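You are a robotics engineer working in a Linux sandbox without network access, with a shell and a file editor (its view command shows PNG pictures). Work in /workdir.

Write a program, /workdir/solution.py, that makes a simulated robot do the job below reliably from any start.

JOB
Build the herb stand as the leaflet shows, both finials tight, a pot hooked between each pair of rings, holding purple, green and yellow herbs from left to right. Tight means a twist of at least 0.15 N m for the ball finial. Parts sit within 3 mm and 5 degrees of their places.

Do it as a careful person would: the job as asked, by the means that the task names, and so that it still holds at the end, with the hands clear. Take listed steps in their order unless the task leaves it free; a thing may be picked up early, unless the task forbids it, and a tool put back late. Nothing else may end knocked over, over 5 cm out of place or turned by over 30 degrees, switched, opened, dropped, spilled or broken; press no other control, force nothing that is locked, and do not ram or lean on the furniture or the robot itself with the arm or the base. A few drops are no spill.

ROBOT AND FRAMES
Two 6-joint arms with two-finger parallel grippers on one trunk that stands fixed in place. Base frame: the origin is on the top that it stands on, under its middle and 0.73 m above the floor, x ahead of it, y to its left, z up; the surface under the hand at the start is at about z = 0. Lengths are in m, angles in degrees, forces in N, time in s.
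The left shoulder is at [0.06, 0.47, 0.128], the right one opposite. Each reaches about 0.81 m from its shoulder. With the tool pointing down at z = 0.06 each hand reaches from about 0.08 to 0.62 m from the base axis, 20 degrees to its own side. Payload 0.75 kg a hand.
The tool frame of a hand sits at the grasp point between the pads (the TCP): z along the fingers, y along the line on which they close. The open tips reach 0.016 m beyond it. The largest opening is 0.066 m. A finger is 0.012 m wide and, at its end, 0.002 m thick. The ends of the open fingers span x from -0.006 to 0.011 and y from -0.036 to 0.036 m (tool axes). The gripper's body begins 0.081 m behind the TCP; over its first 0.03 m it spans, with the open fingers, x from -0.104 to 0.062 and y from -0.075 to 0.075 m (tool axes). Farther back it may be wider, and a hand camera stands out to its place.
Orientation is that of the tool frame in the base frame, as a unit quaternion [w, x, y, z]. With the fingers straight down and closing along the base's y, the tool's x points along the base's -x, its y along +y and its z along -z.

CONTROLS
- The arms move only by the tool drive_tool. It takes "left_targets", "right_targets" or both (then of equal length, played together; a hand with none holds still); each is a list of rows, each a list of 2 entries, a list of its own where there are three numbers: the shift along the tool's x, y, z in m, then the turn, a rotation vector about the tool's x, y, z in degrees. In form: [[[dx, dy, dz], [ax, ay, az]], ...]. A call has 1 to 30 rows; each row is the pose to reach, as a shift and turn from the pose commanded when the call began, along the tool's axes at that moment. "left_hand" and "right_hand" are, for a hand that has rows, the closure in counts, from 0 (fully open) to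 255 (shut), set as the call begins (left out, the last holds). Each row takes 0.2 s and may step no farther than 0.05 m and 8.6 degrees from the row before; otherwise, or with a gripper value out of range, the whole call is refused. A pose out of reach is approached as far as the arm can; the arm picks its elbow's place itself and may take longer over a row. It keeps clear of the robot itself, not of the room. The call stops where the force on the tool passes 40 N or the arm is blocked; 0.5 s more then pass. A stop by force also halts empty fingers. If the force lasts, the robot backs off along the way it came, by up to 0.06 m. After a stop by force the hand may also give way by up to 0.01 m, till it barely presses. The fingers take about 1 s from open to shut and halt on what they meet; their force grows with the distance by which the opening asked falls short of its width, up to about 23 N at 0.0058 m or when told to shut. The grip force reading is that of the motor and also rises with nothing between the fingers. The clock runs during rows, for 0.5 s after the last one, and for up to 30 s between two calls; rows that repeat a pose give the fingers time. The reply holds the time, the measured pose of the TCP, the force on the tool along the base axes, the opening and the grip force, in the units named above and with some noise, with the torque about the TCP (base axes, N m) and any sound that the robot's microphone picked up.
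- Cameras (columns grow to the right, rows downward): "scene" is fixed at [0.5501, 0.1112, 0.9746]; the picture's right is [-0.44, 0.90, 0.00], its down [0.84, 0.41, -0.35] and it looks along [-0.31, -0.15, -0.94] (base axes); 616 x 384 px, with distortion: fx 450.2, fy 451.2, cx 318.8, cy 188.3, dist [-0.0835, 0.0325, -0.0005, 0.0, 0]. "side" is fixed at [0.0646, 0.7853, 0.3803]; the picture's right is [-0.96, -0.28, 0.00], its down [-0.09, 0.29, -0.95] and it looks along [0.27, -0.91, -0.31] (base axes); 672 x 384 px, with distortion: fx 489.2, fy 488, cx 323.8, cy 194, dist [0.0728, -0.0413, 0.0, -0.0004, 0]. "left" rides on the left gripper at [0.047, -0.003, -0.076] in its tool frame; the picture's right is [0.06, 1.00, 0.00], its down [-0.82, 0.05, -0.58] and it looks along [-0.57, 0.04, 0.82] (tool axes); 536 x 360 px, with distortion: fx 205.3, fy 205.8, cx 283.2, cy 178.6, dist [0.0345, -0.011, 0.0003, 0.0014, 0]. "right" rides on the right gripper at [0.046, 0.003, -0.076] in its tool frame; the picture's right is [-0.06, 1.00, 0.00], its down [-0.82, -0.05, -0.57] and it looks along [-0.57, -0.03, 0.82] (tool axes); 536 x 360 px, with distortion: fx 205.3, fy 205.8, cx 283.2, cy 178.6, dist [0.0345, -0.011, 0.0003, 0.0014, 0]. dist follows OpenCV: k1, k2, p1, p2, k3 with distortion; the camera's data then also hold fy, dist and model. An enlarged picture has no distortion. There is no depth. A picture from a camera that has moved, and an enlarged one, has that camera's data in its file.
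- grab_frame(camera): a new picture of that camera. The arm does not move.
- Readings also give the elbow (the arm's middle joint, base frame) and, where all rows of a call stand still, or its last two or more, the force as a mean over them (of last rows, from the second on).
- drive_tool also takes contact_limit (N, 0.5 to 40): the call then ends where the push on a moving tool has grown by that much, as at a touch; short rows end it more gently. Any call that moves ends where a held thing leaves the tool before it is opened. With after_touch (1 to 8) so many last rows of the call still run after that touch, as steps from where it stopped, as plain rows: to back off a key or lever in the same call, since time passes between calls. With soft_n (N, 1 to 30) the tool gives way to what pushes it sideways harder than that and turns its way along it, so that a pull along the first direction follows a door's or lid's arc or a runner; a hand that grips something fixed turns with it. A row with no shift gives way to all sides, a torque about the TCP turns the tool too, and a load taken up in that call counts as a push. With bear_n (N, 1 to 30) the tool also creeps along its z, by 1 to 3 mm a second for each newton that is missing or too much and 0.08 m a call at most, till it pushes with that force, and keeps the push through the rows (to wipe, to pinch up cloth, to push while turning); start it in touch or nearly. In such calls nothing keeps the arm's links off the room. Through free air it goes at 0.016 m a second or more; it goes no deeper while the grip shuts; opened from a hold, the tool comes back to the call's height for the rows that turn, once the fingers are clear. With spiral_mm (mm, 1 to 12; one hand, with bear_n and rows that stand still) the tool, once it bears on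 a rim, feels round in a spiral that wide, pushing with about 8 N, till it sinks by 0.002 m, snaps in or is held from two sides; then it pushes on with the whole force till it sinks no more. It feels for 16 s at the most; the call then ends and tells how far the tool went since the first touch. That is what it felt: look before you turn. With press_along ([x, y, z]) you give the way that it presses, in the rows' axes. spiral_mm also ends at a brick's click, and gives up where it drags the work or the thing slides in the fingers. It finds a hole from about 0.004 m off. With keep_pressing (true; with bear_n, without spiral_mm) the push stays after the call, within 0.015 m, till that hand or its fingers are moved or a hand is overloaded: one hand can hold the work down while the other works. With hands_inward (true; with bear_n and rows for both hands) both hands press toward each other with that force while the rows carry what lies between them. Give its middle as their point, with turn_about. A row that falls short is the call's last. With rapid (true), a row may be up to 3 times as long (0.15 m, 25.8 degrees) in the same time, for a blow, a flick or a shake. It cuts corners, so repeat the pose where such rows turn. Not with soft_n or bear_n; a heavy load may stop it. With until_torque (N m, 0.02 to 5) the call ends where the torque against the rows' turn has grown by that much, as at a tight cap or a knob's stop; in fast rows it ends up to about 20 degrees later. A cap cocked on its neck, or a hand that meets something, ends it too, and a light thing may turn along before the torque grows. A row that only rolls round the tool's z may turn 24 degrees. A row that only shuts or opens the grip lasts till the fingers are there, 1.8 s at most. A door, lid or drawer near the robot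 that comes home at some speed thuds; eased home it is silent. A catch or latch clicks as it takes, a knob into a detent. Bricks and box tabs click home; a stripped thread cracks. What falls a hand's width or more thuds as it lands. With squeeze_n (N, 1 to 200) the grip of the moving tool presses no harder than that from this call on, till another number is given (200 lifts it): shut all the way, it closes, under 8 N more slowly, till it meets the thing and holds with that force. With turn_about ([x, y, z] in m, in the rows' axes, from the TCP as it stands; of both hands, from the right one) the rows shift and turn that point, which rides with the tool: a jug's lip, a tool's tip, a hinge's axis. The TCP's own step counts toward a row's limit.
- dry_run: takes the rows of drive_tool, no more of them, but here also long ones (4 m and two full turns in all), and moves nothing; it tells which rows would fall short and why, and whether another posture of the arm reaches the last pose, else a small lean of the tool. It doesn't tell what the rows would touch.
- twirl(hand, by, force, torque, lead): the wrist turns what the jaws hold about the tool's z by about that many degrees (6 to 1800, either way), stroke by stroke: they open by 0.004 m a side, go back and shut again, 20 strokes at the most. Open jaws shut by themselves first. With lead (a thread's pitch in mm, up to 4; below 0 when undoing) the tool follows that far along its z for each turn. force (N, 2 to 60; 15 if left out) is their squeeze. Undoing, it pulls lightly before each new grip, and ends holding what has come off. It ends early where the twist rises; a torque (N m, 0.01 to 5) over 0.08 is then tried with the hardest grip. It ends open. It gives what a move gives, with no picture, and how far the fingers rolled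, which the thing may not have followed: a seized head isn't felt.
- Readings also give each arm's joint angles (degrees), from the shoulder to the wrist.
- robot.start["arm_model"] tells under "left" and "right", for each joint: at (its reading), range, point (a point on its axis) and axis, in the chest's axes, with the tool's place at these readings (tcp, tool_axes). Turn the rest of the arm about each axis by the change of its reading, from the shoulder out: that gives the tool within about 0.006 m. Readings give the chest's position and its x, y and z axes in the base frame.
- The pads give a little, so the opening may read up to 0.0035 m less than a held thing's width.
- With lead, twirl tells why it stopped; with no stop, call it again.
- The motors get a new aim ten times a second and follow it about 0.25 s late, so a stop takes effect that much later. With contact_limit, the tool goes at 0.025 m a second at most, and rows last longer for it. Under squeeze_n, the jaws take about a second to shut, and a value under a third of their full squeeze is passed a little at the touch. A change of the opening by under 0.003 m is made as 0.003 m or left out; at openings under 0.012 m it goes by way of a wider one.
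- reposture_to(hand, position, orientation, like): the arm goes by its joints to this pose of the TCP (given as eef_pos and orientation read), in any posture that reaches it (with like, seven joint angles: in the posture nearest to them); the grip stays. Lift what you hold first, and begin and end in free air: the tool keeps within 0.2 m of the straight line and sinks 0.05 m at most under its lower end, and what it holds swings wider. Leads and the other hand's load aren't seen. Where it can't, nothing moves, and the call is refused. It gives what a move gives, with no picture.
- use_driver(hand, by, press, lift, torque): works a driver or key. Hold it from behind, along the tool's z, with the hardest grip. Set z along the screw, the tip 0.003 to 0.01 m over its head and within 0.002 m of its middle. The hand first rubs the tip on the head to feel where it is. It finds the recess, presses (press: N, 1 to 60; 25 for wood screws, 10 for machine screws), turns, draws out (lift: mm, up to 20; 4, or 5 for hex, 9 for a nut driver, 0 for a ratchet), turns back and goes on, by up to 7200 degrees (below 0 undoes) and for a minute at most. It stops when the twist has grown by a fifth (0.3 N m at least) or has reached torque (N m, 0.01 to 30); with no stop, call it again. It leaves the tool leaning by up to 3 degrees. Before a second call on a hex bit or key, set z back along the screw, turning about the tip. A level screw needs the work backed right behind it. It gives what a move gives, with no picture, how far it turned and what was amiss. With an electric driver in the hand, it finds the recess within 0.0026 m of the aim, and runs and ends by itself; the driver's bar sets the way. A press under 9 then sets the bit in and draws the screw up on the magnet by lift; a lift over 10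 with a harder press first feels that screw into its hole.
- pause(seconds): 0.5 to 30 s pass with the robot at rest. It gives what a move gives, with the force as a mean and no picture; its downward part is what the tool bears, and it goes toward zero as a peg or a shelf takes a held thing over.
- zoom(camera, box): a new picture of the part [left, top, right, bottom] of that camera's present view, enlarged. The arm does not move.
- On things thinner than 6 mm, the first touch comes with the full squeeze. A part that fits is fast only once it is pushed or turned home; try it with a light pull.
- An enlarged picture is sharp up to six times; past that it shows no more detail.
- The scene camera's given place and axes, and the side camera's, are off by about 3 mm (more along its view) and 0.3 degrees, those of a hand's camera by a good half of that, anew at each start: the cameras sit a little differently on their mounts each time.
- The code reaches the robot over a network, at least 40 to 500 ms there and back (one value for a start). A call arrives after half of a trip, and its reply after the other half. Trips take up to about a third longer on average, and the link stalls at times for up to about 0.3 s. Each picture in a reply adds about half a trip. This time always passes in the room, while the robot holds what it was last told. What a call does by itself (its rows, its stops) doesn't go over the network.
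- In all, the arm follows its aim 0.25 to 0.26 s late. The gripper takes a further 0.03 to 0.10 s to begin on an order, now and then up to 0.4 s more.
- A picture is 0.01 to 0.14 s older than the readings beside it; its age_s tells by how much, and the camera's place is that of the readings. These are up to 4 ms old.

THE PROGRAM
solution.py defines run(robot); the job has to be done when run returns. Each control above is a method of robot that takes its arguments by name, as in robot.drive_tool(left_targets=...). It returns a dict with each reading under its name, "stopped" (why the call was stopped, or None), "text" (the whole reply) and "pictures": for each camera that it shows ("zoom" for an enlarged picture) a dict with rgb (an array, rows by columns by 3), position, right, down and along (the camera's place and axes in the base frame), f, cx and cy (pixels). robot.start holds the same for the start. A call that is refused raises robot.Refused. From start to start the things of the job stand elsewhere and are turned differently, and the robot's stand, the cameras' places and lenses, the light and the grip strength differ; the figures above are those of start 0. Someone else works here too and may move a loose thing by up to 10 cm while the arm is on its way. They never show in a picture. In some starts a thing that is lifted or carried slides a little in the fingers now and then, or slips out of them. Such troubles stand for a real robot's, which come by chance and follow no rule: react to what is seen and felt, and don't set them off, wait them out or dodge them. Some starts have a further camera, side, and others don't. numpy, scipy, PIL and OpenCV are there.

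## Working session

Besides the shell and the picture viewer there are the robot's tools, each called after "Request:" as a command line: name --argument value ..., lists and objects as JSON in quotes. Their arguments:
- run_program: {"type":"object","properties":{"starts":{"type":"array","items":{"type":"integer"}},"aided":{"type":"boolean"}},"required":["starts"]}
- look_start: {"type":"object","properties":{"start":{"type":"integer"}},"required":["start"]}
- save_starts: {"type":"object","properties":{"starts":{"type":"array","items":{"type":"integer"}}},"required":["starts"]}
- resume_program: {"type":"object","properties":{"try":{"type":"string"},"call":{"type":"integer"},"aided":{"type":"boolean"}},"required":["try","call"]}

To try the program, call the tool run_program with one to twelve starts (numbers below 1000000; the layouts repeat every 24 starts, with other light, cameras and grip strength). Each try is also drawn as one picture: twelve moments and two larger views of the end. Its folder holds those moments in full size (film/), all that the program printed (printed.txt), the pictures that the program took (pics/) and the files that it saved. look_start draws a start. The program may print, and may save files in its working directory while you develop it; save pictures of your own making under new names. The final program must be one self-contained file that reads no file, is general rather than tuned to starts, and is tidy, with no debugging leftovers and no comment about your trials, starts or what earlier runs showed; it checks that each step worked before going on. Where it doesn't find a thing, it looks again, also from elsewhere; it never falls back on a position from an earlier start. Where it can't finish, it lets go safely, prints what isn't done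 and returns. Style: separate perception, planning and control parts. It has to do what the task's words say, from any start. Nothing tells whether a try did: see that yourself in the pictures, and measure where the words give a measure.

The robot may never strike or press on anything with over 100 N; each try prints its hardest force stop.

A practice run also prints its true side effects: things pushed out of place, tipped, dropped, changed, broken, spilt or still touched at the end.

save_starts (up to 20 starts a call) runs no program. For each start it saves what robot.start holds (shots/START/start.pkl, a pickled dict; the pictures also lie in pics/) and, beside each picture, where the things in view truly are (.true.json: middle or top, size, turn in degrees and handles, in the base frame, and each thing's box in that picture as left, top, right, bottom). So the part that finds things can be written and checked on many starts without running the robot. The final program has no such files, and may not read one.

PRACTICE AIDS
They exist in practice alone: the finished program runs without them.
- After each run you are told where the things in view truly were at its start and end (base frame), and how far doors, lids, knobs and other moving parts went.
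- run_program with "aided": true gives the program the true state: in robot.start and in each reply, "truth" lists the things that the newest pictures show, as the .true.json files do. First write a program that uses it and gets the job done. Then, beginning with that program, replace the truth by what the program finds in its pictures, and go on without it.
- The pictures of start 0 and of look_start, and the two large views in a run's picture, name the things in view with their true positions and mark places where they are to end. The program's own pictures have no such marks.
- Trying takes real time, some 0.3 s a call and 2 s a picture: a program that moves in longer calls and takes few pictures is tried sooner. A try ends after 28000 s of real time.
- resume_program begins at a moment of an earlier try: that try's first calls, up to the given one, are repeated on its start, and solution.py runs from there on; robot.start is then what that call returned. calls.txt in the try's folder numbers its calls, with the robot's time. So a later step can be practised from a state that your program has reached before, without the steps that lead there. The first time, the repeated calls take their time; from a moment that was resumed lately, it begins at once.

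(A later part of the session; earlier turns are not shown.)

```bash
cd /workdir; cat src/g_plan.py
```

```text
# ======================================================================================
# Planning: room to move, grasps, and ways
# ======================================================================================

BLADE_SKIN = Shape([Solid(BLADE, BLACK)]).skin(7 * MM)
FINGER_SKIN = np.concatenate([BLADE_SKIN, Shape([hidden(KNUCKLE)]).skin(16 * MM)])
PALM_SKIN = PALM.skin(28 * MM)
ROOMY, RUNG = 0.03, 0.015


def box_distance(points, low, high):
    return np.linalg.norm(np.maximum(np.maximum(low - points, points - high), 0), axis=-1)


def clearance(points, radii, bodies, most=ROOMY):
    """For each set of balls, the least distance to any of the bodies, up to a limit."""
    flat, radii = points.reshape(-1, 3), np.broadcast_to(radii, points.shape[:-1]).ravel()
    gap = np.full(len(flat), most)
    for body in bodies:
        radius = radii + body.margin
        world, reach = body.world, most + radius.max()
        corners = apply(world, body.shape.points)
        low, high = corners.min(0) - reach, corners.max(0) + reach
        near = np.flatnonzero(flat[:, 2] < high[2])
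        near = near[np.all((flat[near] > low) & (flat[near] < high), 1)]
        local = apply(inverse(world), flat[near])
        for solid in body.shape.solids if len(near) else ():
            rough = box_distance(local, solid.low, solid.high)
            close = rough - radius[near] < gap[near]
            depth = (local[close] @ solid.planes[:, :3].T + solid.planes[:, 3]).max(1)
            which = near[close]
            gap[which] = np.minimum(gap[which], np.where(depth > 0, np.maximum(depth, rough[close]), depth) - radius[which])
    return gap.reshape(points.shape[:-1]).min(-1)


def arm_balls(limb, q, gap, load=None):
    """Balls that cover the arm for each set of joint readings; their radii hold the safety margins."""
    finger = FINGER_SKIN + Y * gap / 2
    points = np.concatenate([finger, finger * [1, -1, 1], PALM_SKIN] + ([] if load is None else [load]))
    radii = np.interp(points[:, 2], [-0.09, -0.04, 0.01], [0.010, 0.005, 0.001])
    radii[len(points) - (0 if load is None else len(load)):] = 0
    tool = limb.true_pose(q)
    points = points @ np.swapaxes(tool[:, :3, :3], 1, 2) + tool[:, None, :3, 3]
    elbow, wrist = limb.elbow_and_wrist(q)
    forearm = elbow[:, None] + np.linspace(0, 1, 6)[:, None] * (wrist - elbow)[:, None]
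    return np.concatenate([points, forearm], 1), np.concatenate([radii, [0.078, 0.06, 0.055, 0.055, 0.055, 0.055]])


def line(a, b, step=0.01):
    """Poses on the straight way from one pose to another, the first left out."""
    distance, angle = apart(a, b)
    count, twist = max(1, math.ceil(distance / step), math.ceil(angle / 4)), twist_to(a, b)
    return np.array([nudge(a, twist * (k + 1) / count) for k in range(count)])


def standoff(kind, grasp):
    """How far the tool has to draw back from a grasp for its fingers to be well clear of the thing."""
    points = apply(inverse(grasp.tool), kind.skin)
    return FINGER_TIP + 0.02 - points[np.abs(points[:, 0]) < 0.035, 2].min()


class Place:
    """A pose for a part, with the shifts from it by which the part comes in or goes out.

    With less to spare, holds nearer to the joints' limits and to other things will do there.
    The tilt limits how far the tool is from pointing down, the slope how far its closing line is from level.
    """

    def __init__(self, at, way=(Z * 0.03,), spare=1.0, tilt=78, slope=27):
        self.at, self.way, self.spare, self.tilt, self.slope = at, list(way), spare, tilt, slope


class Seat:
    """Where a part belongs: a pose in the axes of another thing.

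    Its gates are the heights over that pose at which the part passes an opening, each with the
    aim that this takes (both in mm). Its mates are the parts that have those openings. A part
    is through a gate when it has sunk past it by the entry depth.
    """

    entry, tilt = 0.003, 78

    def __init__(self, name, kind, base, at, gates, mates=(), colour=None):
        self.name, self.kind, self.base, self.local = name, kind, base, pose(np.array(at) * MM)
        self.gates, self.mates, self.colour = np.array(gates) * MM, list(mates), colour
        self.top = self.gates[0, 0] + 0.014
        self.part, self.spin = None, np.eye(4)

    def where(self):
        return self.base.world @ self.local

    def shift(self, height):
        """From the seat to where the part is at a height on its way in."""
        return Z * height

    def above(self, height):
        return shifted(self.where() @ self.spin, self.shift(height))

    def height(self, part):
        """How far each of a part's key points is over its place."""
        return (apply(part.world, part.kind.keys) - apply(self.above(0), part.kind.keys))[:, 2]

    def holds(self, part):
        """Whether a part sits in its place; a herb's ragged outline allows only a rougher measure."""
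        distance = np.linalg.norm(part.middle - apply(self.above(0), part.shape.middle))
        angle = angle_between(part.world[:3, 2], self.where()[:3, 2]) if part.kind.round else apart(part.world, self.above(0))[1]
        return max(distance / 0.003, angle / 5) < (3 if part.kind is HERBS else 1)

    def takes(self, part):
        return part.kind is self.kind and part.colour == self.colour

    def near(self, part):
        return self.takes(part) and np.linalg.norm((part.world - self.where())[:2, 3]) < 0.02 and self.height(part).min() > -0.015

    def place(self, spare=1.0):
        return Place(self.where(), [self.shift(self.top), self.shift(self.top / 2)], spare, self.tilt)


class RailSeat(Seat):
    """A rail's place: across the tops of the posts."""

    def where(self):
        a, b = (apply(post.world, Z * (SHOULDER + 10) * MM) * [1, 1, 0] for post in self.mates)
        return pose((a + b) / 2, turn(Z, heading(a - b) - 90)) @ self.local


class StudSeat(Seat):
    """A finial's place: upright under the top of a post's stud."""

    entry, tilt = 0.0015, 5

    def where(self):
        return pose(apply(self.base.world, Z * STUD_TOP * MM)) @ self.local

    def holds(self, part):
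        return part.tight and super().holds(part)


class HookSeat(Seat):
    """A pot's place on the round rail. The pot comes from the robot's side and meets the rail with the flare of its hook."""

    def where(self):
        return pose(self.base.world[:3, 3], turn(Z, wrap(heading(self.base.world[:3, 1]) - 90, 180))) @ self.local

    def shift(self, height):
        return Z * height - self.where()[:3, 0] * np.interp(height, [0.004, 0.012, 0.024, 0.031], [0, 0.0014, 0.0014, 0.012])


Rating = collections.namedtuple("Rating", "cost spin tool", defaults=[None, None])
Leg = collections.namedtuple("Leg", "cost hold place taker", defaults=[None])


def cheapest(legs):
    return min(legs, key=lambda leg: leg.cost, default=None)


class Planner:
    """Chooses holds, each a hand and a grasp, and ways. It shuns tool poses that are like those which have failed."""

    REGRASP = 1.5

    def __init__(self, world):
        self.world, self.failures = world, collections.defaultdict(list)

    def obstacles(self, hand, but=(), other_arm=True):
        world = self.world
        others = world.limbs[OTHER[hand]].bodies if other_arm else []
        return world.things(list(but) + [world.limbs[hand].held]) + [world.walls] + others

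    def room(self, hand, tools, gap, obstacles, most=0.012):
        """For each tool pose, the joints' slack in degrees and the clearance, which is below zero if out of reach."""
        limb = self.world.limbs[hand]
        q = limb.joints_for(tools)
        slack, clear = limb.kin.slack(q), np.full(len(q), -1.0)
        if np.any(slack > 0):
            clear[slack > 0] = clearance(*arm_balls(limb, q[slack > 0], gap), obstacles, most)
        return slack, clear

    def rate(self, part, place, holds=None):
        """The cost of holding a part at a place, for each hold that will do there, with the best of the part's symmetric turns.

        The hold that the part is in counts as it really is, and needs nothing to spare.
        """
        kind, rated = part.kind, {}
        for hand, grasp in itertools.product(HANDS, kind.grasps) if holds is None else holds:
            limb, obstacles = self.world.limbs[hand], self.obstacles(hand, [part], other_arm=False)
            actual = limb.held is part and grasp is part.grasp
            tools = place.at @ kind.spins @ (inverse(part.local) if actual else grasp.tool)
            spare = 0 if actual else place.spare
            tilt, slope = np.arccos(np.clip(-tools[:, 2, 2], -1, 1)) / DEG, np.arcsin(np.minimum(np.abs(tools[:, 2, 1]), 1)) / DEG
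            left = np.flatnonzero((tilt < min(place.tilt, 78 - 10 * spare)) & (slope < place.slope + 5 * actual))
            slack, clear = np.full(len(tools), 15.0), np.full(len(tools), 0.012)
            back = standoff(kind, grasp)
            for station in [tools] + [tools @ pose(-Z * d) for d in (back, back / 2)] + [pose(shift) @ tools for shift in place.way]:
                if len(left):
                    s, c = self.room(hand, station[left], grasp.opening, obstacles)
                    slack[left], clear[left] = np.minimum(slack[left], s), np.minimum(clear[left], c)
                    left = left[(s > 2.5 * spare) & (c > 0.003 * (spare - 1))]
            if len(left):
                cost = (tilt / 45) ** 2 + (limb.joints_for(tools)[:, 5] / 240) ** 2 + grasp.cost
                cost += np.interp(slack, [0, 7, 15], [3.5, 0.5, 0]) + 1 - clear / 0.012
                cost += self.stigma(hand, tools)
                best = left[np.argmin(cost[left])]
                rated[hand, grasp] = Rating(cost[best], kind.spins[best], tools[best])
        return rated

    def stigma(self, hand, tools):
        """What it costs that a hand has failed at poses like these."""
        cost = np.zeros(len(tools))
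        for failed, weight in self.failures[hand]:
            off = inverse(failed) @ tools
            likeness = np.maximum(1 - Rotation.from_matrix(off[:, :3, :3]).magnitude() / (45 * DEG), 0)
            cost += (0.5 + weight * likeness) * (np.linalg.norm(off[:, :3, 3], axis=1) < 0.06)
        return cost

    def spin_for(self, part, place, hold):
        """The best of a part's symmetric turns for a hold at a place; None if none will do."""
        rated = self.rate(part, place, [hold])
        return rated[hold].spin if rated else None

    def free_spots(self, part):
        """Spots where a part can be put down, those with the most room first: a few in the middle, and a few on each side."""
        world = self.world
        grid = itertools.product((-0.26, -0.22, -0.18, -0.145, -0.12, -0.1, -0.05, 0, 0.05, 0.11), np.arange(-0.45, 0.46, 0.05), [0])
        spots = apply(world.board.world, list(grid))
        floors = np.array([[world.floor(at + 0.04 * d, POTS) for d in (X, -X, Y, -Y)] for at in spots])
        spots[:, 2] = floors[:, 0]
        others, aside = world.things([part, world.table, world.board]), spots[:, 1] - world.board.world[1, 3]
        low = clearance(spots[:, None] + Z * 0.012 + lathe([(24, 0)], sides=10) * MM, 0.0, others + [world.board], 0.004)
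        wide = clearance(spots[:, None] + Z * 0.04, 0.0, others, 0.12)
        around = clearance(spots[:, None] + Z * 0.15, 0.0, others, 0.2)
        free = (np.ptp(floors, axis=1) == 0) & (floors[:, 0] < 0.01) & (low > 0.0035) & (wide > 0.055) & (spots[:, 0] > 0.06)
        zones, kept = np.digitize(aside, [-0.17, 0.17]), []
        for k in np.argsort(0.15 * np.abs(aside) - wide - 0.5 * around):
            full = sum(zones[j] == zones[k] for j in kept) >= (3 if zones[k] == 1 else 2)
            if free[k] and not full and all(np.linalg.norm(spots[k] - spots[j]) > 0.06 for j in kept):
                kept.append(k)
        return spots[kept]

    def relays(self, part, rest):
        """Places on the free spots where a part rests in a given way."""
        kind, others = part.kind, self.world.things([part, self.world.table])
        yaws = [0] if kind.round and rest[2, 2] > 0.9 else range(0, 360, 45)
        for at, yaw in itertools.product(self.free_spots(part), yaws):
            turned = pose(rotation=turn(Z, yaw)) @ rest
            placed = shifted(turned, at - apply(turned, kind.shape.middle) * [1, 1, 0])
            if clearance(apply(placed, kind.skin)[None] + Z * 0.004, 0.0, others)[0] > 0.003:
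                yield Place(placed)

    def resting_places(self, part):
        """Where a held part can be set aside: a rail on its bearers, other parts on a free spot."""
        if part.kind not in RAILS:
            for rest in part.kind.rests:
                yield from self.relays(part, rest)
            return
        for roll, x in itertools.product((0, 90, -90), (-0.154, -0.096, -0.125)):
            placed = self.world.board.world @ pose((x, 0, BEARER_TOP * MM + 0.006), turn(Y, roll))
            if clearance(apply(placed, part.kind.skin)[None], 0.0, self.world.loose())[0] > 0.01:
                yield Place(placed)

    def route(self, part, here, goal):
        """The first leg of the best way to a goal, for a part that starts in one of the holds rated in here; None if there is none."""
        direct = [Leg(here[hold].cost + rating.cost, hold, goal) for hold, rating in self.rate(part, goal, here).items()]
        if not here or (direct and cheapest(direct).cost < 2.5 * self.REGRASP):
            return cheapest(direct)
        detours = self.hand_overs if part.kind in (PLATES, *RAILS) else self.stopovers
        return cheapest(direct + list(detours(part, here, self.rate(part, goal))))

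    def stopovers(self, part, here, there):
        """Legs to places where a part is put down for a new grasp; one that lies may have to be turned round first."""
        def link(a, b):
            return cheapest(Leg(a[hold].cost + b[hold].cost, hold, None) for hold in a if hold in b)

        stops = [(there, 0.0)] if there else []
        for rest in part.kind.rests[:2]:
            legs, onward, stops = [], stops, []
            for place in self.relays(part, rest) if onward else ():
                rated = self.rate(part, place)
                stop = self.REGRASP + 2.5 * abs(place.at[1, 3])
                rests = [stop + leg.cost + cost for later, cost in onward if (leg := link(rated, later))]
                if rests:
                    stops.append((rated, min(rests)))
                    if first := link(here, rated):
                        legs.append(Leg(first.cost + min(rests), first.hold, place))
            if legs:
                return legs
        return []

    def hand_overs(self, part, here, there):
        """Legs to places in the air where the other hand takes a part over."""
        for x, z, roll in itertools.product((-0.11, -0.06), (0.16, 0.22), (-45, 45, -25, 25)):
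            place = Place(self.world.board.world @ pose((x, 0, z), turn(Y, roll)), slope=55)
            givers, takers = self.rate(part, place, here), self.rate(part, place, there)
            for (hand, grasp), given in givers.items():
                tool = place.at @ given.spin @ (inverse(part.local) if part.grasp else grasp.tool)
                giver = [Node(tool @ pose(Y * s * grasp.opening / 2), shape=FINGERS[s]) for s in BOTH] + [Node(tool, shape=PALM)]
                for taker, taken in takers.items():
                    if taker[0] != hand:
                        tools = place.at @ taken.spin @ taker[1].tool @ [pose(-Z * d) for d in (0, 0.03)]
                        clear = self.room(taker[0], tools, taker[1].opening, giver, 0.02)[1].min()
                        cost = here[hand, grasp].cost + given.cost + taken.cost + there[taker].cost + self.REGRASP
                        if clear > 0.004:
                            yield Leg(cost + 3 * (1 - clear / 0.02), (hand, grasp), place, taker)

    def vantages(self, hand, points, but=()):
        """Tool poses, best first, from which a free hand sees some points well, and across the other hand's view."""
        world, target, tools = self.world, points.mean(0), []
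        limb, other = world.limbs[hand], world.limbs[OTHER[hand]]
        for yaw, away, slope, aside in itertools.product(range(0, 360, 15), (0.17, 0.22, 0.28), (28, 42), (28, 42)):
            axes = pointing_down(yaw, aside + slope - 90)
            tools.append(pose(target - turn(Z, yaw) @ turn(Y, slope) @ X * away - axes @ limb.camera.local[:3, 3], axes))
        tools = np.array(tools)
        slack, clear = self.room(hand, tools, WIDEST, self.obstacles(hand), 0.02)
        screens = [b for b in world.things([world.foot, world.board, world.table, *but]) + other.bodies]
        rated = []
        for tool in tools[(slack > 4) & (clear > 0.018)]:
            eye = apply(tool, limb.camera.local[:3, 3])
            seen = np.mean(cast(eye, unit(points - eye), screens)[0] > np.linalg.norm(points - eye, axis=1))
            across = abs(math.sin((heading(target - eye) - heading(target - other.camera.world[:3, 3])) * DEG))
            rated.append((2 * seen + 0.6 * across - 3 * np.linalg.norm(target - eye) - (limb.joints_for(tool)[5] / 200) ** 2, tool))
        return [tool for _, tool in sorted(rated, key=lambda r: -r[0])]

    def ladder(self, limb, end, clear_of):
        """Joint readings that rise from a tool pose as far as there is room: straight up, or aslant where that gets higher."""
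        outward, best = unit((end[:3, 3] - limb.kin.shoulder) * [1, 1, 0]), []
        heights = np.arange(0, 0.3, RUNG)
        for slant in (0 * outward, -0.6 * outward, 0.8 * outward, np.cross(Z, outward), np.cross(outward, Z)):
            rungs = limb.joints_for(np.array([shifted(end, (Z + slant) * h) for h in heights]))
            clear = clear_of(rungs)
            least = np.minimum(clear[0] - 0.002 + 0.1 * heights, 0.01) if slant.any() else min(clear[0] - 0.002, 0.002)
            count = 1 + int(np.cumprod(((limb.kin.slack(rungs) > 0) & (clear > least))[1:]).sum())
            if not len(best) or count > len(best) + 2:
                best = rungs[:count]
            if end[2, 3] + RUNG * len(best) > 0.27:
                break
        return best

    def way_out(self, limb, clear_of):
        """Joint readings that lead a hand out of a tight spot, each step the way that gains the most room."""
        way, tool = [limb.q], limb.hand.world
        steps = 0.01 * unit([d for d in itertools.product((-1, 0, 1), repeat=3) if any(d)])
        for _ in range(12):
            q = limb.joints_for(np.array([shifted(tool, step) for step in steps]))
            now, clear = clear_of(way[-1][None])[0], clear_of(q)
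            allowed = (clear > now - 0.0005) & (limb.kin.slack(q) > min(0, limb.kin.slack(way[-1])))
            if now > 0.02 or not allowed.any():
                break
            best = np.argmax(np.where(allowed, clear + 0.05 * steps @ (Z - tool[:3, 2]), -1))
            way, tool = way + [q[best]], shifted(tool, steps[best])
        return np.array(way)

    def way_over(self, limb, start, goal, clear_of):
        """Legs from one tool pose to another: up, across and down, as low as leaves room. None if there is no such way."""
        ends = [self.ladder(limb, end, clear_of) for end in (start, goal)]
        best, best_clear = None, 0.002
        for height in np.arange(min(start[2, 3], goal[2, 3]), max(start[2, 3], goal[2, 3]) + 0.25, 2 * RUNG):
            up, down = (rungs[:max(1, round((height - end[2, 3]) / RUNG) + 1)] for rungs, end in zip(ends, (start, goal)))
            for via in ([], [np.r_[up[-1][0], -8, 75, 0, 100, up[-1][5]], np.r_[down[-1][0], -8, 75, 0, 100, down[-1][5]]]):
                corners = [up[-1], *via, down[-1]]
                across = np.concatenate([np.linspace(a, b, 2 + int(np.max(np.abs(b - a) / [1.5, 1.5, 1.5, 4, 4, 6])))
                                         for a, b in zip(corners, corners[1:])])
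                clear = clear_of(across).min() if limb.kin.slack(across).min() >= min(0, limb.kin.slack(up[-1])) - 1 else -1
                clear = min(clear, 0.01 + clear / 4) if via else clear
                if clear > best_clear:
                    best, best_clear = [up, across, down[::-1]], clear
                if clear >= 0.02:
                    return best
        return best

    def way_to(self, hand, goal, gap):
        """Legs of joint readings that lead a hand to a tool pose; None if there is no way."""
        limb, obstacles = self.world.limbs[hand], self.obstacles(hand)
        load = None if limb.held is None else apply(limb.held.local, limb.held.kind.skin)

        def clear_of(q):
            return clearance(*arm_balls(limb, q, gap, load), obstacles)

        if limb.kin.slack(limb.joints_for(goal)) < 0 or clear_of(limb.joints_for(goal[None]))[0] < -0.004:
            return None
        if way := self.way_over(limb, limb.hand.world, goal, clear_of):
            return way
        out = self.way_out(limb, clear_of)
        way = self.way_over(limb, limb.true_pose(out[-1]), goal, clear_of)
        return way and [out] + way
```

```bash
cd /workdir; cat src/h_ctrl.py src/i_job.py
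```

```text
# ======================================================================================
# Control: driving an arm
# ======================================================================================

FULL_SQUEEZE = 200


class Trouble(Exception):
    """A step did not go as planned; it may be tried anew."""


class NoWay(Trouble):
    """An arm can't get to a pose, or was stopped on its way."""


class Unseen(Trouble):
    """A held part can't be made out in the pictures."""


class Lost(Trouble):
    """A part is not where it was thought to be."""

    def __init__(self, part, how):
        super().__init__(f"the {part.name} {how}")
        self.part = part


class Arm:
    """Drives one arm to true poses.

    Each joint trails its aim by a sag, and by its friction times a drag that goes from -1 to 1
    with the way the joint last moved. Both are followed from the readings while the arm is free.
    """

    FRICTION = np.array([0.12, 0.65, 0.35, 0.15, 0.25, 0.25])
    MOST_LAG = 5.0

    def __init__(self, robot, world, planner, name):
        self.robot, self.world, self.planner, self.name = robot, world, planner, name
        self.limb = world.limbs[name]
        self.command, self.wanted, self.free = self.limb.read, self.limb.q, True
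        self.sag, self.drag = np.zeros(6), np.zeros(6)
        self.reply = robot.start

    @property
    def pose(self):
        return self.limb.hand.world

    @property
    def aim(self):
        return self.limb.kin.solve(self.command)

    @property
    def rolled(self):
        """The last joint's angle about the tool's z."""
        return self.limb.kin.sense * self.aim[5]

    @property
    def twist(self):
        """The torque that resists a roll about the tool's z."""
        return -float(np.dot(self.reply[f"{self.name}_torque"], self.pose[:3, 2]))

    def observe(self, dragged=False):
        """Splits how far the joints trail into sag and drag; the drag is known for the joints that just moved."""
        if np.abs(self.aim - self.limb.q).max() > self.MOST_LAG:
            self.take_over()
        lag = self.aim - self.limb.q
        self.drag = np.where(dragged, self.drag, np.clip((lag - self.sag) / self.FRICTION, -1, 1))
        self.sag, self.wanted = lag - self.FRICTION * self.drag, self.limb.q

    def take_over(self):
        """Takes up the command anew after the robot has changed it by itself."""
        self.wanted, self.command = self.limb.q, self.limb.kin.forward(self.limb.q + self.sag + self.FRICTION * self.drag)
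        if "is now the measured one" in self.reply["text"]:
            self.command = self.limb.read

    def send(self, twists, **options):
        """Sends twists from the commanded pose as the rows of one call; gives the reason if they were not all played."""
        rows = [[t[:3].tolist(), (t[3:] / DEG).tolist()] for t in twists]
        try:
            self.reply = self.robot.drive_tool(**{f"{self.name}_targets": rows}, **options)
        except self.robot.Refused as refusal:
            raise NoWay(f"a move of the {self.name} arm was refused: {refusal}") from refusal
        for hand, limb in self.world.limbs.items():
            limb.note(tool_pose(self.reply, hand), self.reply[f"{hand}_finger_gap"])
        self.command = nudge(self.command, twists[-1])
        reason = self.reply["stopped"] or ("out of reach" if "out of reach" in self.reply["text"] else None)
        if reason:
            self.free = False
            self.take_over()
        if self.limb.held is not None and self.limb.gap < self.limb.held.grasp.width * 0.4 - 0.0005:
            raise Lost(self.limb.held, f"has left the {self.name} hand")
        return reason

    def play(self, aims, **options):
        """Sends aims for the joints."""
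        poses = list(self.limb.kin.forward(np.array(aims)))
        if apart(self.command, poses[0])[0] > 0.045 or apart(self.command, poses[0])[1] > 8:
            poses[:1] = line(self.command, poses[0], 0.03)
        while poses:
            twists = [twist_to(self.command, p) for p in poses[:30]]
            twists = list(itertools.takewhile(lambda t: np.linalg.norm(t[3:]) < 150 * DEG, twists))
            poses = poses[len(twists):]
            if reason := self.send(twists, **options):
                raise NoWay(f"the {self.name} arm was stopped: {reason}")

    def run(self, path, free=True, **options):
        """Moves through joint readings; free tells that the hand touches nothing at the end."""
        if self.free:
            self.observe()
        aims, stroke = [], np.zeros(6)
        for q in path:
            step, self.wanted = q - self.wanted, q
            self.drag = np.clip(self.drag + step / 0.15, -1, 1)
            stroke = np.where(stroke * step < 0, step, stroke + step)
            aims.append(q + self.sag + self.FRICTION * self.drag)
        self.free = False
        self.play(aims, **options)
        if free:
            self.free = True
            self.observe(np.abs(stroke) > 0.5)

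    def paced(self, legs, speed=0.03):
        """Rows along legs of joint readings, which slow down at the end of each leg."""
        rows = []
        for leg in legs:
            tools = self.limb.kin.forward(leg)
            steps = [apart(a, b) for a, b in zip(tools, tools[1:])]
            marks = np.cumsum([0] + [max(distance / speed, angle / 6, 1e-6) for distance, angle in steps])
            if marks[-1] > 0.01:
                count = math.ceil(marks[-1])
                at = np.linspace(0, marks[-1], count + 1)[1:]
                at = np.r_[at[:-1], marks[-1] - np.array([0.4, 0]) * marks[-1] / count]
                rows += list(np.array([np.interp(at, marks, joint) for joint in leg.T]).T)
        return rows or [legs[-1][-1]]

    def closure(self, gap):
        return {} if gap is None else {f"{self.name}_hand": int(round(255 * (1 - min(gap / WIDEST, 1))))}

    def travel(self, goal, gap=None):
        """Goes to a pose by a way that is clear of all things."""
        way = self.planner.way_to(self.name, goal, max(gap or 0, self.limb.gap))
        if way is None:
            raise NoWay(f"the {self.name} arm has no clear way")
        self.run(self.paced(way), **self.closure(gap))

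    @property
    def meant(self):
        """The pose that the hand would have if nothing were in its way."""
        return self.pose if self.free else self.limb.true_pose(self.wanted)

    def slide(self, goal, speed=0.015, free=True, **options):
        """Goes straight to a pose."""
        q = self.limb.joints_for(np.concatenate([self.meant[None], line(self.meant, goal, 0.005)]))
        if self.limb.kin.slack(q[-1]) < min(-1, self.limb.kin.slack(q[0])):
            raise NoWay(f"the {self.name} arm can't reach that far")
        self.run(self.paced([q], speed), free, **options)

    def miss(self, goal, points):
        """How far points that ride with the tool are from where they would be at the goal: across, and in height."""
        off = apply(self.pose, points) - apply(goal, points)
        return np.linalg.norm(off[:, :2], axis=1).max(), np.abs(off[:, 2]).max()

    def settle(self, goal, points, tolerance, leeway=2.5 * MM):
        """Comes down on a pose again and again, so that friction always acts alike, till the points are in place."""
        first = None
        for attempt in range(12):
            now, wanted = apply(self.pose, points), apply(goal, points)
            middle, gain = now.mean(0), 1.0 if attempt == 0 else 0.6
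            shift = (wanted.mean(0) - middle) * [1, 1, self.miss(goal, points)[1] > leeway]
            spin = rotvec(goal[:3, :3] @ self.pose[:3, :3].T)
            spin[:2] *= np.linalg.norm(spin[:2]) > 0.6 * DEG
            command = pose(middle + gain * shift, Rotation.from_rotvec(gain * spin).as_matrix()) @ pose(-middle) @ self.command
            self.play(self.limb.kin.solve(np.array([shifted(command, Z * 0.007 * share) for share in (1, 1, 0.5, 0.2, 0)])))
            self.free, first = True, first if attempt else command
            across, height = self.miss(goal, points)
            if across < tolerance * (1 + 0.1 * attempt) and height < leeway:
                break
            if apart(first, command)[0] > 0.014:
                self.play(self.limb.kin.solve(np.array([shifted(first, Z * 0.007)] * 2)))
                raise NoWay(f"something holds the {self.name} hand back")

    def sink(self, depth, speed=0.003):
        """Moves the command straight down and leaves all else as it is, so that a settled hand stays true."""
        if self.free:
            self.observe()
        self.wanted, self.free = self.limb.joints_for(shifted(self.meant, -Z * depth)), False
        shares = np.linspace(0, 1, math.ceil(abs(depth) / speed) + 1)[1:]
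        self.play(self.limb.kin.solve(np.array([shifted(self.command, -Z * depth * share) for share in shares])))

    def roll(self, degrees, step=20, **options):
        """Turns the last joint alone, about the tool's z; tells whether something stopped it."""
        shares = np.linspace(0, 1, math.ceil(abs(degrees) / step + 0.001) + 1)[1:]
        reason = self.send(np.outer(shares, np.r_[0, 0, 0, Z * degrees * DEG]), **options)
        self.wanted = np.r_[self.wanted[:5], self.limb.q[5]]
        return bool(reason and self.reply["stopped"])

    def grip(self, gap, **options):
        """Opens or shuts the fingers where the hand is."""
        self.play([self.aim] * 5, **self.closure(gap), **options)

# ======================================================================================
# The job: finding the parts
# ======================================================================================

KIT = {ROUND_RAILS: 1, SQUARE_RAILS: 1, POTS: 3, HERBS: 3, POSTS: 2, PLATES: 1, FINIALS: 2}
HOLDERS = [(POSTS, (HOLDER_X, s * HOLDER_Y, BOARD_TOP)) for s in BOTH] + [(PLATES, (PLATE_HOLDER_X, 0, BOARD_TOP))]
COLOURS = ("purple", "green", "yellow")


class Scout:
    """Moves the arms out of the way or to good viewpoints, and has the eyes find what is missing."""

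    def __init__(self, world, eyes, arms):
        self.world, self.eyes, self.arms = world, eyes, arms

    def park(self, hand):
        arm, goal = self.arms[hand], pose((0.34, SIDE[hand] * 0.45, 0.3), pointing_down())
        if apart(arm.pose, goal)[0] > 0.04:
            arm.travel(goal, None if arm.limb.held else WIDEST)

    def park_both(self):
        """Parks the hands; one may have to wait till the other is out of its way."""
        with contextlib.suppress(NoWay):
            self.park("left")
        self.park("right")
        self.park("left")

    def watch(self, hand, points, but=()):
        """Brings a free hand to where it has a good view of some points; tells whether it got there."""
        for tool in self.arms[hand].planner.vantages(hand, points, but)[:5]:
            with contextlib.suppress(NoWay):
                self.arms[hand].travel(tool, WIDEST)
                return True
        return False

    def viewpoints(self):
        """Yields camera after camera: the fixed ones with the arms parked, then the hands' from over the table."""
        self.park_both()
        yield from (camera for camera in ("scene", "side", "scene") if camera in self.eyes.whole)
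        for hand in HANDS:
            for x, y in ((0.24, 0.3), (0.36, 0.3), (0.33, 0.14), (0.2, 0.1)):
                with contextlib.suppress(NoWay):
                    self.arms[hand].travel(pose((x, SIDE[hand] * y, 0.28), pointing_down(0, 15)))
                    if self.world.board is not None:
                        self.eyes.look([hand])
                    yield hand
            self.park(hand)

    def survey(self):
        world, eyes = self.world, self.eyes
        eyes.find_mounts()
        camera = next((camera for camera in self.viewpoints() if eyes.find_board(camera)), None)
        if camera is None:
            raise Trouble("the foot of the stand is not to be seen")
        eyes.find_leaflet([eyes.shoot(camera)])
        for hand in HANDS:
            for at, yaw in (((-0.08, 0.14, 0.23), 0), ((-0.03, 0.2, 0.24), -90)):
                with contextlib.suppress(NoWay):
                    self.arms[hand].travel(world.board.world @ pose(np.multiply(at, [1, SIDE[hand], 1]), pointing_down(SIDE[hand] * yaw)))
                    eyes.look([hand])
                    self.check_holders(hand)
            self.park(hand)
        self.search()

    def missing(self):
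        return {kind: count - len(self.world.of_kind(kind)) for kind, count in KIT.items() if len(self.world.of_kind(kind)) < count}

    def check_holders(self, camera):
        """Looks whether missing parts stand in the board's holders."""
        world, eyes = self.world, self.eyes
        for kind, home in HOLDERS:
            part = Part(kind, world.board.world @ pose(np.array(home) * MM))
            part.spotter = camera
            known = any(np.linalg.norm(other.middle - part.middle) < 0.02 for other in world.of_kind(kind))
            if kind in self.missing() and not known and eyes.faces(camera, part.middle) and not eyes.doubted(camera, part):
                part.doubt_on_floor(0.6, 1.5)
                if (eyes.presence(camera, part) or 0) > 0.7:
                    world.parts.append(part)

    def search(self):
        """Looks for the parts of the kit whose places aren't known."""
        world = self.world
        for round_, camera in enumerate(self.viewpoints()):
            view = self.eyes.shoot(camera)
            if camera == "side":
                self.eyes.orient([view], view.camera)
            self.check_holders(camera)
            for kind, count in self.missing().items():
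                likely = kind in RAILS and round_ == 0
                near = apply(world.board.world, (-0.125 if likely else 0, 0, 0))
                self.eyes.spot(camera, view, kind, count, near, 0.15 if likely else 0.7)
            if not self.missing():
                break
        else:
            self.eyes.disproved.clear()
        self.park_both()
        herbs = [herb for herb in world.of_kind(HERBS) if herb.colour is None]
        left = [colour for colour in COLOURS if colour not in [herb.colour for herb in world.of_kind(HERBS)]]
        names = max(itertools.permutations(left, len(herbs)), key=lambda order: sum(h.bloom.get(c, 0.1) for h, c in zip(herbs, order)))
        for herb, colour in zip(herbs, names):
            herb.colour = colour

    def review(self, seat):
        """With the arms parked, checks that the foot and the loose parts are still where they were, and looks for those that aren't.

        A post or plate that stands, and a part that is at its seat, show too little from above to be judged.
        """
        self.park_both()
        self.eyes.follow_foot("scene")
        for part in self.world.loose():
            if not seat.near(part) and not (part.kind in (POSTS, PLATES) and part.upright):
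                part.doubt_on_floor(2, 1 if part.kind in RAILS else 4, 2)
                share = self.eyes.presence("scene", part)
                if share is not None and share < 0.45:
                    self.world.parts.remove(part)
        if self.missing():
            self.search()

    def confirm(self, part):
        """Has the nearer hand take a close look at a part."""
        hand = "left" if part.middle[1] > 0 else "right"
        if self.watch(hand, part.corners(), [part]):
            part.doubt_on_floor(2.5, 1 if part.kind in RAILS else 4, 2)
            if part not in self.eyes.look([hand], [part], [(hand, part.corners())]):
                raise Lost(part, "is not where it seemed to be")
            self.park(hand)
```

```bash
cd /workdir; cat src/j_job.py
```

```text
# ======================================================================================
# The job: taking parts up and setting them down
# ======================================================================================

class Handler:
    def __init__(self, world, eyes, planner):
        self.world, self.eyes, self.planner = world, eyes, planner

    def reach(self, arm, part, grasp, start):
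        """Brings the open hand round a part. Gives False if the part was found a little elsewhere, so that the plan has to be made anew."""
        kind, hold = part.kind, (arm.name, grasp)
        part.local = part.local @ self.planner.spin_for(part, start, hold)
        planned, back = part.world, pose(-Z * standoff(kind, grasp))
        arm.travel(planned @ grasp.tool @ back, grasp.opening)
        part.doubt_on_floor(2.5, 1 if kind in RAILS else 4, 2)
        if part not in self.eyes.look([arm.name], [part], [(arm.name, part.corners())]):
            raise Lost(part, "is not where it was")
        if kind is POTS and self.eyes.agreement < 0.85:
            self.eyes.reconsider(arm.name, part)
        moved, turned = apart(planned, part.world)
        if moved > 0.008 or turned > 10 or not self.planner.rate(part, Place(part.world, start.way, start.spare - 0.5), [hold]):
            return False
        arm.slide(part.world @ grasp.tool @ back)
        try:
            arm.slide(part.world @ grasp.tool @ pose(-Z * 0.005))
            part.doubt_on_floor(1, 0.3 if kind in RAILS else 2, 1.5)
            self.eyes.look([arm.name], [part])
            arm.settle(part.world @ grasp.tool, [grasp.point], 0.8 * MM, 1.5 * MM)
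        except NoWay:
            if max(arm.miss(part.world @ grasp.tool, [grasp.point])) > 0.005:
                raise
        return True

    def seize(self, arm, part, grasp):
        """Shuts the hand on a part; if it isn't between the fingers, opens and draws back. Tells whether it was."""
        arm.grip(0.0, squeeze_n=FULL_SQUEEZE)
        if grasp.catches(arm.limb.gap):
            return True
        self.draw_back(arm, part, grasp)
        return False

    def carry(self, arm, part, grasp):
        """Lets a part ride on the hand that has shut on it; the pads have squared it and put it in their middle."""
        part.ride_on(arm.limb.hand)
        part.grasp, part.spotter, arm.limb.held = grasp, None, part
        off = twist_to(pose(grasp.point), part.local @ grasp.tool @ pose(grasp.point)) * [1, 0, 1, 0, 1, 0]
        part.local = nudge(pose(grasp.point), off) @ pose(-grasp.point) @ inverse(grasp.tool)

    def pick(self, arm, part, grasp, start):
        """Takes a part up; gives False if the plan has to be made anew."""
        if not self.reach(arm, part, grasp, start):
            return False
        if not self.seize(arm, part, grasp):
            raise Lost(part, "was not caught")
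        self.carry(arm, part, grasp)
        arm.slide(shifted(arm.pose, start.way[0]), 0.01)
        self.check_hold(arm)
        return True

    def check_hold(self, arm, scale=1.0, also=(), close_ups=(), watchers=()):
        """Looks how the held part lies in the fingers."""
        part = arm.limb.held
        for widening in (1, 4):
            part.doubt_in_hand(max(scale * widening, widening - 1))
            if part in self.eyes.look([arm.name, *watchers], [part, *also], close_ups):
                return
        raise Unseen(f"the {part.name} is not to be seen in the {arm.name} hand")

    def open_hand(self, arm, grasp):
        part, arm.limb.held = arm.limb.held, None
        if part is not None:
            part.ride_on(None)
            part.grasp = None
        arm.grip(grasp.opening)

    def draw_back(self, arm, part, grasp):
        """Lets go and takes the fingers clear of the part."""
        self.open_hand(arm, grasp)
        arm.slide(arm.pose @ pose(-Z * standoff(part.kind, grasp)))

    def turned_to_suit(self, arm, place):
        """The pose at a place for the part that a hand holds."""
        part = arm.limb.held
        spin = self.planner.spin_for(part, place, (arm.name, part.grasp))
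        if spin is None:
            raise NoWay(f"the {arm.name} arm can't bring the {part.name} there as it is held")
        return place.at @ spin

    def put_down(self, arm, place):
        part, at = arm.limb.held, self.turned_to_suit(arm, place)
        arm.travel(shifted(at, Z * 0.014) @ inverse(part.local))
        with contextlib.suppress(Unseen):
            self.check_hold(arm)
        arm.settle(shifted(at, Z * 0.005) @ inverse(part.local), [part.grasp.point], 2 * MM, 2 * MM)
        arm.sink(part.world[2, 3] - at[2, 3] + 0.001)
        self.draw_back(arm, part, part.grasp)
        part.put(at)
        part.doubt_on_floor(2, 4, 2)
        if part not in self.eyes.look([arm.name], [part]):
            raise Lost(part, "did not stay where it was put")

    def hand_over(self, giver, taker, place, grasp):
        """Passes a part from one hand to the other in the air."""
        part = giver.limb.held
        giver.travel(self.turned_to_suit(giver, place) @ inverse(part.local))
        self.check_hold(giver)
        spin = self.planner.spin_for(part, Place(part.world, spare=0, slope=90), (taker.name, grasp))
        if spin is None:
            raise NoWay(f"the {taker.name} arm can't take the {part.name} over")
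        part.local = part.local @ spin
        taker.travel(part.world @ grasp.tool @ pose(-Z * 0.11), grasp.opening)
        for back in (standoff(part.kind, grasp), 0.005):
            taker.slide(part.world @ grasp.tool @ pose(-Z * back))
            self.check_hold(giver, watchers=[taker.name])
        taker.settle(part.world @ grasp.tool, [grasp.point], 0.8 * MM, 1.5 * MM)
        if not self.seize(taker, part, grasp):
            taker.slide(taker.pose @ pose(-Z * 0.07))
            raise Trouble(f"the {taker.name} hand did not catch the {part.name}")
        back = standoff(part.kind, part.grasp)
        self.open_hand(giver, part.grasp)
        self.carry(taker, part, grasp)
        giver.slide(giver.pose @ pose(-Z * back))
        self.check_hold(taker)

    def set_aside(self, arm):
        """Puts a held part down wherever it can be done."""
        for place in self.planner.resting_places(arm.limb.held):
            with contextlib.suppress(NoWay):
                self.put_down(arm, place)
            if arm.limb.held is None:
                return
        raise NoWay(f"there is no place to set the {arm.limb.held.name} down")


# ======================================================================================
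# The job: fitting parts
# ======================================================================================

class Fitter:
    """Brings a held part into its seat by eye, while the free hand watches from the side."""

    HOVER = 0.004
    SWING, THREAD_PITCH, RUNNING_SQUEEZE = 165.0, 0.00125, 10
    BINDING_TWIST, AIMED_TWIST, LEAST_TWIST = 0.08, 0.3, 0.2

    def __init__(self, eyes, scout, handler):
        self.eyes, self.scout, self.handler = eyes, scout, handler
        self.watchers = []

    def fit(self, arm, seat):
        part, grasp, other = arm.limb.held, arm.limb.held.grasp, OTHER[arm.name]
        seat.spin = inverse(seat.where()) @ self.handler.turned_to_suit(arm, seat.place())
        arm.travel(seat.above(seat.top) @ inverse(part.local))
        self.watchers = [other] if self.scout.watch(other, self.spots(part, other), [part, *seat.mates]) else []
        try:
            for gate, tolerance in seat.gates:
                self.enter(arm, part, seat, gate, tolerance)
            if part.kind is FINIALS:
                self.screw_on(arm, part, grasp, seat)
            else:
                self.lower_home(arm, part, seat)
        except Lost as loss:
            print(f"{seat.name}: {loss}")
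        except Trouble:
            if arm.limb.held is not None:
                arm.slide(shifted(arm.pose, Z * (seat.top - seat.height(part).min())), 0.008)
            raise
        self.handler.draw_back(arm, part, grasp)
        self.inspect(arm, part, seat)
        self.scout.park(other)

    def screw_on_anew(self, arm, part, grasp, seat):
        """Goes on with a finial that stands on its stud."""
        if self.handler.reach(arm, part, grasp, seat.place()):
            with contextlib.suppress(Lost):
                self.screw_on(arm, part, grasp, seat)
            self.handler.draw_back(arm, part, grasp)
            self.inspect(arm, part, seat)

    def spots(self, part, hand):
        """Points round those of a part's key points that lie on a hand's side."""
        keys = apply(part.world, part.kind.keys)
        side = SIDE[hand] * keys[:, 1]
        return np.concatenate([key + box(0, 0, 0.02, 0.02, -0.025, 0.025) for key in keys[side > side.max() - 0.1]])

    def look_at_seat(self, arm, seat, scale):
        """Looks closely at a held part and at what it is to meet."""
        part = arm.limb.held
        close_ups = [(hand, self.spots(part, hand)) for hand in self.watchers]
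        for hand in HANDS if part.kind in RAILS else [arm.name]:
            spot = self.spots(part, hand)
            cameras = [arm.name, "scene"] if part.kind in RAILS else [arm.name]
            close_ups += [(camera, spot) for camera in cameras if self.eyes.faces(camera, spot.mean(0))]
        for mate in seat.mates:
            mate.doubt(mate.world, 0.2, 0.15)
        self.handler.check_hold(arm, scale, seat.mates, close_ups, self.watchers)

    def align(self, arm, part, seat, height, tolerance, aside):
        """Brings a held part to just over an opening, or a little aside of that."""
        for round_ in range(4):
            self.look_at_seat(arm, seat, 1.0 if round_ == 0 else 0.3)
            goal, keys = shifted(seat.above(height), aside) @ inverse(part.local), apply(part.local, part.kind.keys)
            across, up = arm.miss(goal, keys)
            if round_ and across < 1.5 * tolerance and up < 0.003:
                return
            far = across > 0.004 or up > 0.005
            if far:
                arm.slide(goal, 0.006)
            arm.settle(goal, keys, tolerance)
            if tolerance > 1 * MM and across < 0.008:
                return

    def pass_gate(self, arm, part, seat, gate):
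        """Lowers a held part through an opening; tells whether it went."""
        for step in (seat.height(part).max() - gate + 0.004, 0.003, 0.003):
            arm.sink(step)
            if seat.height(part).max() < gate - seat.entry:
                break
        self.look_at_seat(arm, seat, 0.5)
        if part.kind is PLATES and seat.height(part).min() < gate - 0.7 * seat.entry < seat.height(part).max():
            self.ease_in(arm, part, seat)
        return seat.height(part).max() < gate - 0.7 * seat.entry

    def ease_in(self, arm, part, seat):
        """Moves a plate that has caught on one end of its slot toward the other end."""
        low, high = apply(part.world, part.kind.keys)[np.argsort(seat.height(part))]
        arm.slide(shifted(arm.meant, 0.002 * unit((low - high) * [1, 1, 0])), 0.001, False)
        arm.sink(0.002)
        self.look_at_seat(arm, seat, 0.5)

    def enter(self, arm, part, seat, gate, tolerance):
        for aside in (0 * X, 0 * X, Y, -Y, X, -X):
            self.align(arm, part, seat, gate + self.HOVER, tolerance, aside * 1.5 * tolerance)
            if self.pass_gate(arm, part, seat, gate):
                return
            arm.slide(shifted(arm.pose, Z * (gate + 2 * self.HOVER - seat.height(part).min())), 0.008)
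        raise Trouble(f"the {part.name} would not go in")

    def lower_home(self, arm, part, seat):
        """Lowers a held part the rest of the way, till its seat bears it."""
        if seat.height(part).mean() > 0.008:
            arm.slide(seat.above(0.005) @ inverse(part.local), 0.005, False)
        for _ in range(3):
            before = seat.height(part).mean()
            arm.sink(np.clip(before + 0.001, 0.002, 0.006))
            if seat.height(part).mean() < 0.0005 or before - seat.height(part).mean() < 0.0008:
                break

    def screw_on(self, arm, part, grasp, seat):
        """Runs a finial down its stud, stroke by stroke, and tightens it. One that binds too early is turned back for a new start."""
        self.handler.open_hand(arm, grasp)
        self.scout.park(OTHER[arm.name])
        self.watchers, jams, bound, sunk = [], 0, False, 0.0
        for stroke in range(20):
            arm.roll((self.SWING if jams > 1 else -self.SWING) - arm.rolled)
            self.centre_over(arm, part, grasp, sunk)
            part.tight = bound and not jams and self.tighten(arm, grasp)
            if part.tight:
                return
            arm.grip(0.0, squeeze_n=self.RUNNING_SQUEEZE)
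            if not grasp.catches(arm.limb.gap):
                raise Lost(part, "has come off its stud")
            if jams > 1:
                arm.roll(-self.SWING - arm.rolled)
            height, before = seat.height(part).max(), arm.rolled
            if stroke >= 3 and height > 0.006:
                arm.sink(0.0015)
            bound = arm.roll(self.SWING - before, until_torque=self.BINDING_TWIST)
            sunk = self.THREAD_PITCH * (arm.rolled - before) / 360
            arm.grip(grasp.opening)
            part.put(seat.above(max(height - sunk, 0)))
            jams = jams + 1 if bound and height > 0.004 else 0
        raise Trouble(f"the {part.name} would not tighten")

    def centre_over(self, arm, part, grasp, sunk):
        """Follows a finial down its stud with the open hand, and keeps the hand on its axis."""
        arm.sink(max(sunk, 0.0001))
        part.doubt(part.world, (0.5, 0.5, 1.5), 0.5)
        if part not in self.eyes.look([arm.name], [part]):
            raise Lost(part, "is not to be seen on its stud")
        goal = pose(apply(part.world, grasp.tool[:3, 3]), pointing_down(heading(-arm.pose[:3, 0])))
        across, up = arm.miss(goal, [grasp.point])
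        if across > 0.0012 or up > 0.003 or angle_between(arm.pose[:3, 2], -Z) > 2:
            arm.settle(goal, [grasp.point], 0.7 * MM, 1.5 * MM)

    def tighten(self, arm, grasp):
        """Turns a finial on in small steps till the wrist feels the twist; tells whether it did. Ends with the hand open."""
        arm.roll(5, 2)
        idle, most = arm.twist, 0.0
        arm.grip(0.0, squeeze_n=FULL_SQUEEZE)
        for _ in range(25):
            arm.roll(3, 1)
            most = max(most, arm.twist - idle)
            if most >= self.AIMED_TWIST:
                break
        arm.grip(grasp.opening)
        return most >= self.LEAST_TWIST

    def inspect(self, arm, part, seat):
        """Looks whether a part that was let go sits in its place; if so, it belongs to the stand from now on."""
        hands, sightings = [arm.name, *self.watchers], []
        for height, scale in [(0, 1), (0, 3)] + [(gate - seat.entry, 3) for gate, _ in seat.gates]:
            part.put(seat.above(height))
            part.doubt(part.world, np.array([1, 1, 2]) * scale, 1.5 * scale)
            if part in self.eyes.look(hands, [part], [(hand, part.corners()) for hand in hands]):
                if seat.holds(part):
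                    part.ride_on(self.eyes.world.foot)
                    seat.part = part
                    return
                sightings.append((self.eyes.agreement, part.world))
        if not sightings:
            raise Lost(part, "did not stay in its place")
        part.put(max(sightings, key=lambda sighting: sighting[0])[1])
        raise Trouble(f"the {part.name} does not sit right")


# ======================================================================================
# The job: the leaflet's steps
# ======================================================================================

STEPS = ("left post", "right post", "name plate", "square rail", "round rail", "left finial", "right finial",
         "left pot", "middle pot", "right pot", "purple herb", "green herb", "yellow herb")


class Job:
    ATTEMPTS = 16

    def __init__(self, robot):
        self.world = world = World(robot.start)
        self.eyes, self.planner = Eyes(robot, world), Planner(world)
        self.arms = {hand: Arm(robot, world, self.planner, hand) for hand in HANDS}
        self.scout = Scout(world, self.eyes, self.arms)
        self.handler = Handler(world, self.eyes, self.planner)
        self.fitter = Fitter(self.eyes, self.scout, self.handler)
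        self.seats = []

    def leaflet_steps(self):
        """Yields the seats in the leaflet's order; each is worked out from the parts that are in place by then."""
        foot, posts, pots = self.world.foot, [], []
        for s in BOTH:
            yield (seat := Seat("post", POSTS, foot, (SOCKET_X, s * SOCKET_Y, FOOT_TOP), [(SOCKET_TOP - FOOT_TOP, 0.35)]))
            posts.append(seat.part)
        yield Seat("name plate", PLATES, foot, (SLOT_X, 0, FOOT_TOP), [(SLOT_TOP - FOOT_TOP, 0.35)])
        yield RailSeat("square rail", SQUARE_RAILS, foot, (0, 0, FOOT_TOP + COLLAR_TOP + 8),
                       [(STUD_TOP - COLLAR_TOP, 1.2), (SHOULDER - COLLAR_TOP, 0.35)], posts)
        yield (rail := RailSeat("round rail", ROUND_RAILS, foot, (0, 0, FOOT_TOP + SHOULDER + 8), [(STUD_TOP - SHOULDER, 0.4)], posts))
        for post in posts:
            yield StudSeat("finial", FINIALS, post, (0, 0, SHOULDER + EYE_HEIGHT - STUD_TOP), [(STUD_TOP - SHOULDER - EYE_HEIGHT, 0.4)], [post])
        for y in POT_PLACES:
            yield (seat := HookSeat("pot", POTS, rail.part, (-HOOK_X, y, 5.9 - HOOK_UNDERSIDE), [(17, 0.6)], [rail.part]))
            pots.append(seat.part)
        for pot, colour in zip(pots, COLOURS):
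            yield Seat(f"{colour} herb", HERBS, pot, (0, 0, 2), [(POT_RIM - 2, 1.2)], [pot], colour)

    @contextlib.contextmanager
    def trying(self, part, hold, place):
        """Tells the planner if something goes wrong with a hold at a place."""
        ratings = self.planner.rate(part, place, [hold]).values()
        try:
            yield self.arms[hold[0]]
        except Trouble as trouble:
            self.planner.failures[hold[0]] += [(rating.tool, 6 if isinstance(trouble, NoWay) else 1.5) for rating in ratings]
            raise

    def advance(self, seat):
        """Brings a part to a seat, or one leg of the way."""
        self.scout.review(seat)
        for hand, arm in self.arms.items():
            if (part := arm.limb.held) is not None:
                goal = seat.place()
                leg = seat.takes(part) and self.planner.route(part, {(hand, part.grasp): Rating(0)}, goal)
                return self.follow(part, leg, seat, goal) if leg else self.handler.set_aside(arm)
        parts = sorted(filter(seat.takes, self.world.loose()), key=lambda part: apart(part.world, seat.where())[0])
        if not parts:
            raise Trouble(f"no {seat.name} is to be found")
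        if self.resume(parts[0], seat) or self.fetch(parts, seat, 1.0) or self.fetch(parts, seat, 0.5):
            return None
        for part in parts:
            self.scout.confirm(part)
        if not (self.fetch(parts, seat, 0.5) or self.make_room(parts[0]) or self.fetch(parts, seat, 0.0)):
            raise Trouble(f"no grasp brings a {seat.name} to its place")
        return None

    def resume(self, part, seat):
        """Goes on with a finial that is on its stud already; tells whether there is one."""
        on_stud = part.kind is FINIALS and seat.near(part) and part.upright
        holds = self.planner.rate(part, seat.place()) if on_stud else {}
        if holds:
            hold = min(holds, key=lambda hold: holds[hold].cost)
            with self.trying(part, hold, seat.place()) as arm:
                self.fitter.screw_on_anew(arm, part, hold[1], seat)
        return bool(holds)

    def fetch(self, parts, seat, spare):
        """Takes up the first of some parts for which there is a way, and goes its first leg; tells whether there was one."""
        goal = seat.place(spare)
        for part in parts:
            way = goal.way if seat.near(part) else [Z * (0.045 if part.kind is POSTS else 0.03)]
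            start = Place(part.world, way, spare)
            if leg := self.planner.route(part, self.planner.rate(part, start), goal):
                with self.trying(part, leg.hold, start) as arm:
                    picked = self.handler.pick(arm, part, leg.hold[1], start)
                if picked:
                    self.follow(part, leg, seat, goal)
                return True
        return False

    def follow(self, part, leg, seat, goal):
        """Brings a held part to the end of a leg."""
        with self.trying(part, leg.hold, leg.place) as arm:
            if leg.place is goal:
                self.fitter.fit(arm, seat)
            elif leg.taker:
                self.handler.hand_over(arm, self.arms[leg.taker[0]], leg.place, leg.taker[1])
            else:
                self.handler.put_down(arm, leg.place)

    def make_room(self, part):
        """Sets aside a small part that stands close to one that can't be grasped; tells whether there was one."""
        distances = {other: np.linalg.norm(other.middle - part.middle) for other in self.world.loose() if other is not part}
        for other in sorted(distances, key=distances.get):
            start = Place(other.world, spare=0.5)
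            holds = self.planner.rate(other, start) if other.kind in (POTS, HERBS, FINIALS) and distances[other] < 0.12 else {}
            if holds:
                hold = min(holds, key=lambda hold: holds[hold].cost)
                with self.trying(other, hold, start) as arm:
                    if self.handler.pick(arm, other, hold[1], start):
                        self.handler.set_aside(arm)
                return True
        return False

    def forget(self, part):
        """Gives up a part that is lost, so that it will be looked for."""
        for limb in self.world.limbs.values():
            if limb.held is part:
                limb.held = None
        self.world.parts.remove(part)
        self.eyes.disproved.append(part)
        part.ride_on(None)

    def fill(self, seat):
        self.planner.failures.clear()
        for _ in range(self.ATTEMPTS):
            try:
                self.advance(seat)
            except Trouble as trouble:
                print(f"{seat.name}: {trouble}")
                if isinstance(trouble, Lost):
                    self.forget(trouble.part)
            if seat.part is not None:
                return
        raise Trouble(f"the {seat.name} could not be fitted")

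    def build(self):
        self.scout.survey()
        for seat in self.leaflet_steps():
            self.seats.append(seat)
            self.fill(seat)

    def stand_back(self):
        """Sets down whatever is held, and takes the hands clear of the stand."""
        for hand, _ in itertools.product(HANDS, range(3)):
            try:
                if self.arms[hand].limb.held is not None:
                    self.scout.park(OTHER[hand])
                    self.handler.set_aside(self.arms[hand])
            except Lost as loss:
                self.forget(loss.part)
            except Trouble as trouble:
                print(trouble)
        for _ in range(2):
            with contextlib.suppress(Trouble):
                self.scout.park_both()

    def undone(self):
        return STEPS[sum(seat.part is not None for seat in self.seats):]


def run(robot):
    job = Job(robot)
    try:
        job.build()
    except Trouble as trouble:
        print(f"Stopped: {trouble}.")
    finally:
        job.stand_back()
        print(f"Not done: {', '.join(job.undone())}." if job.undone() else "The herb stand is built.")
```

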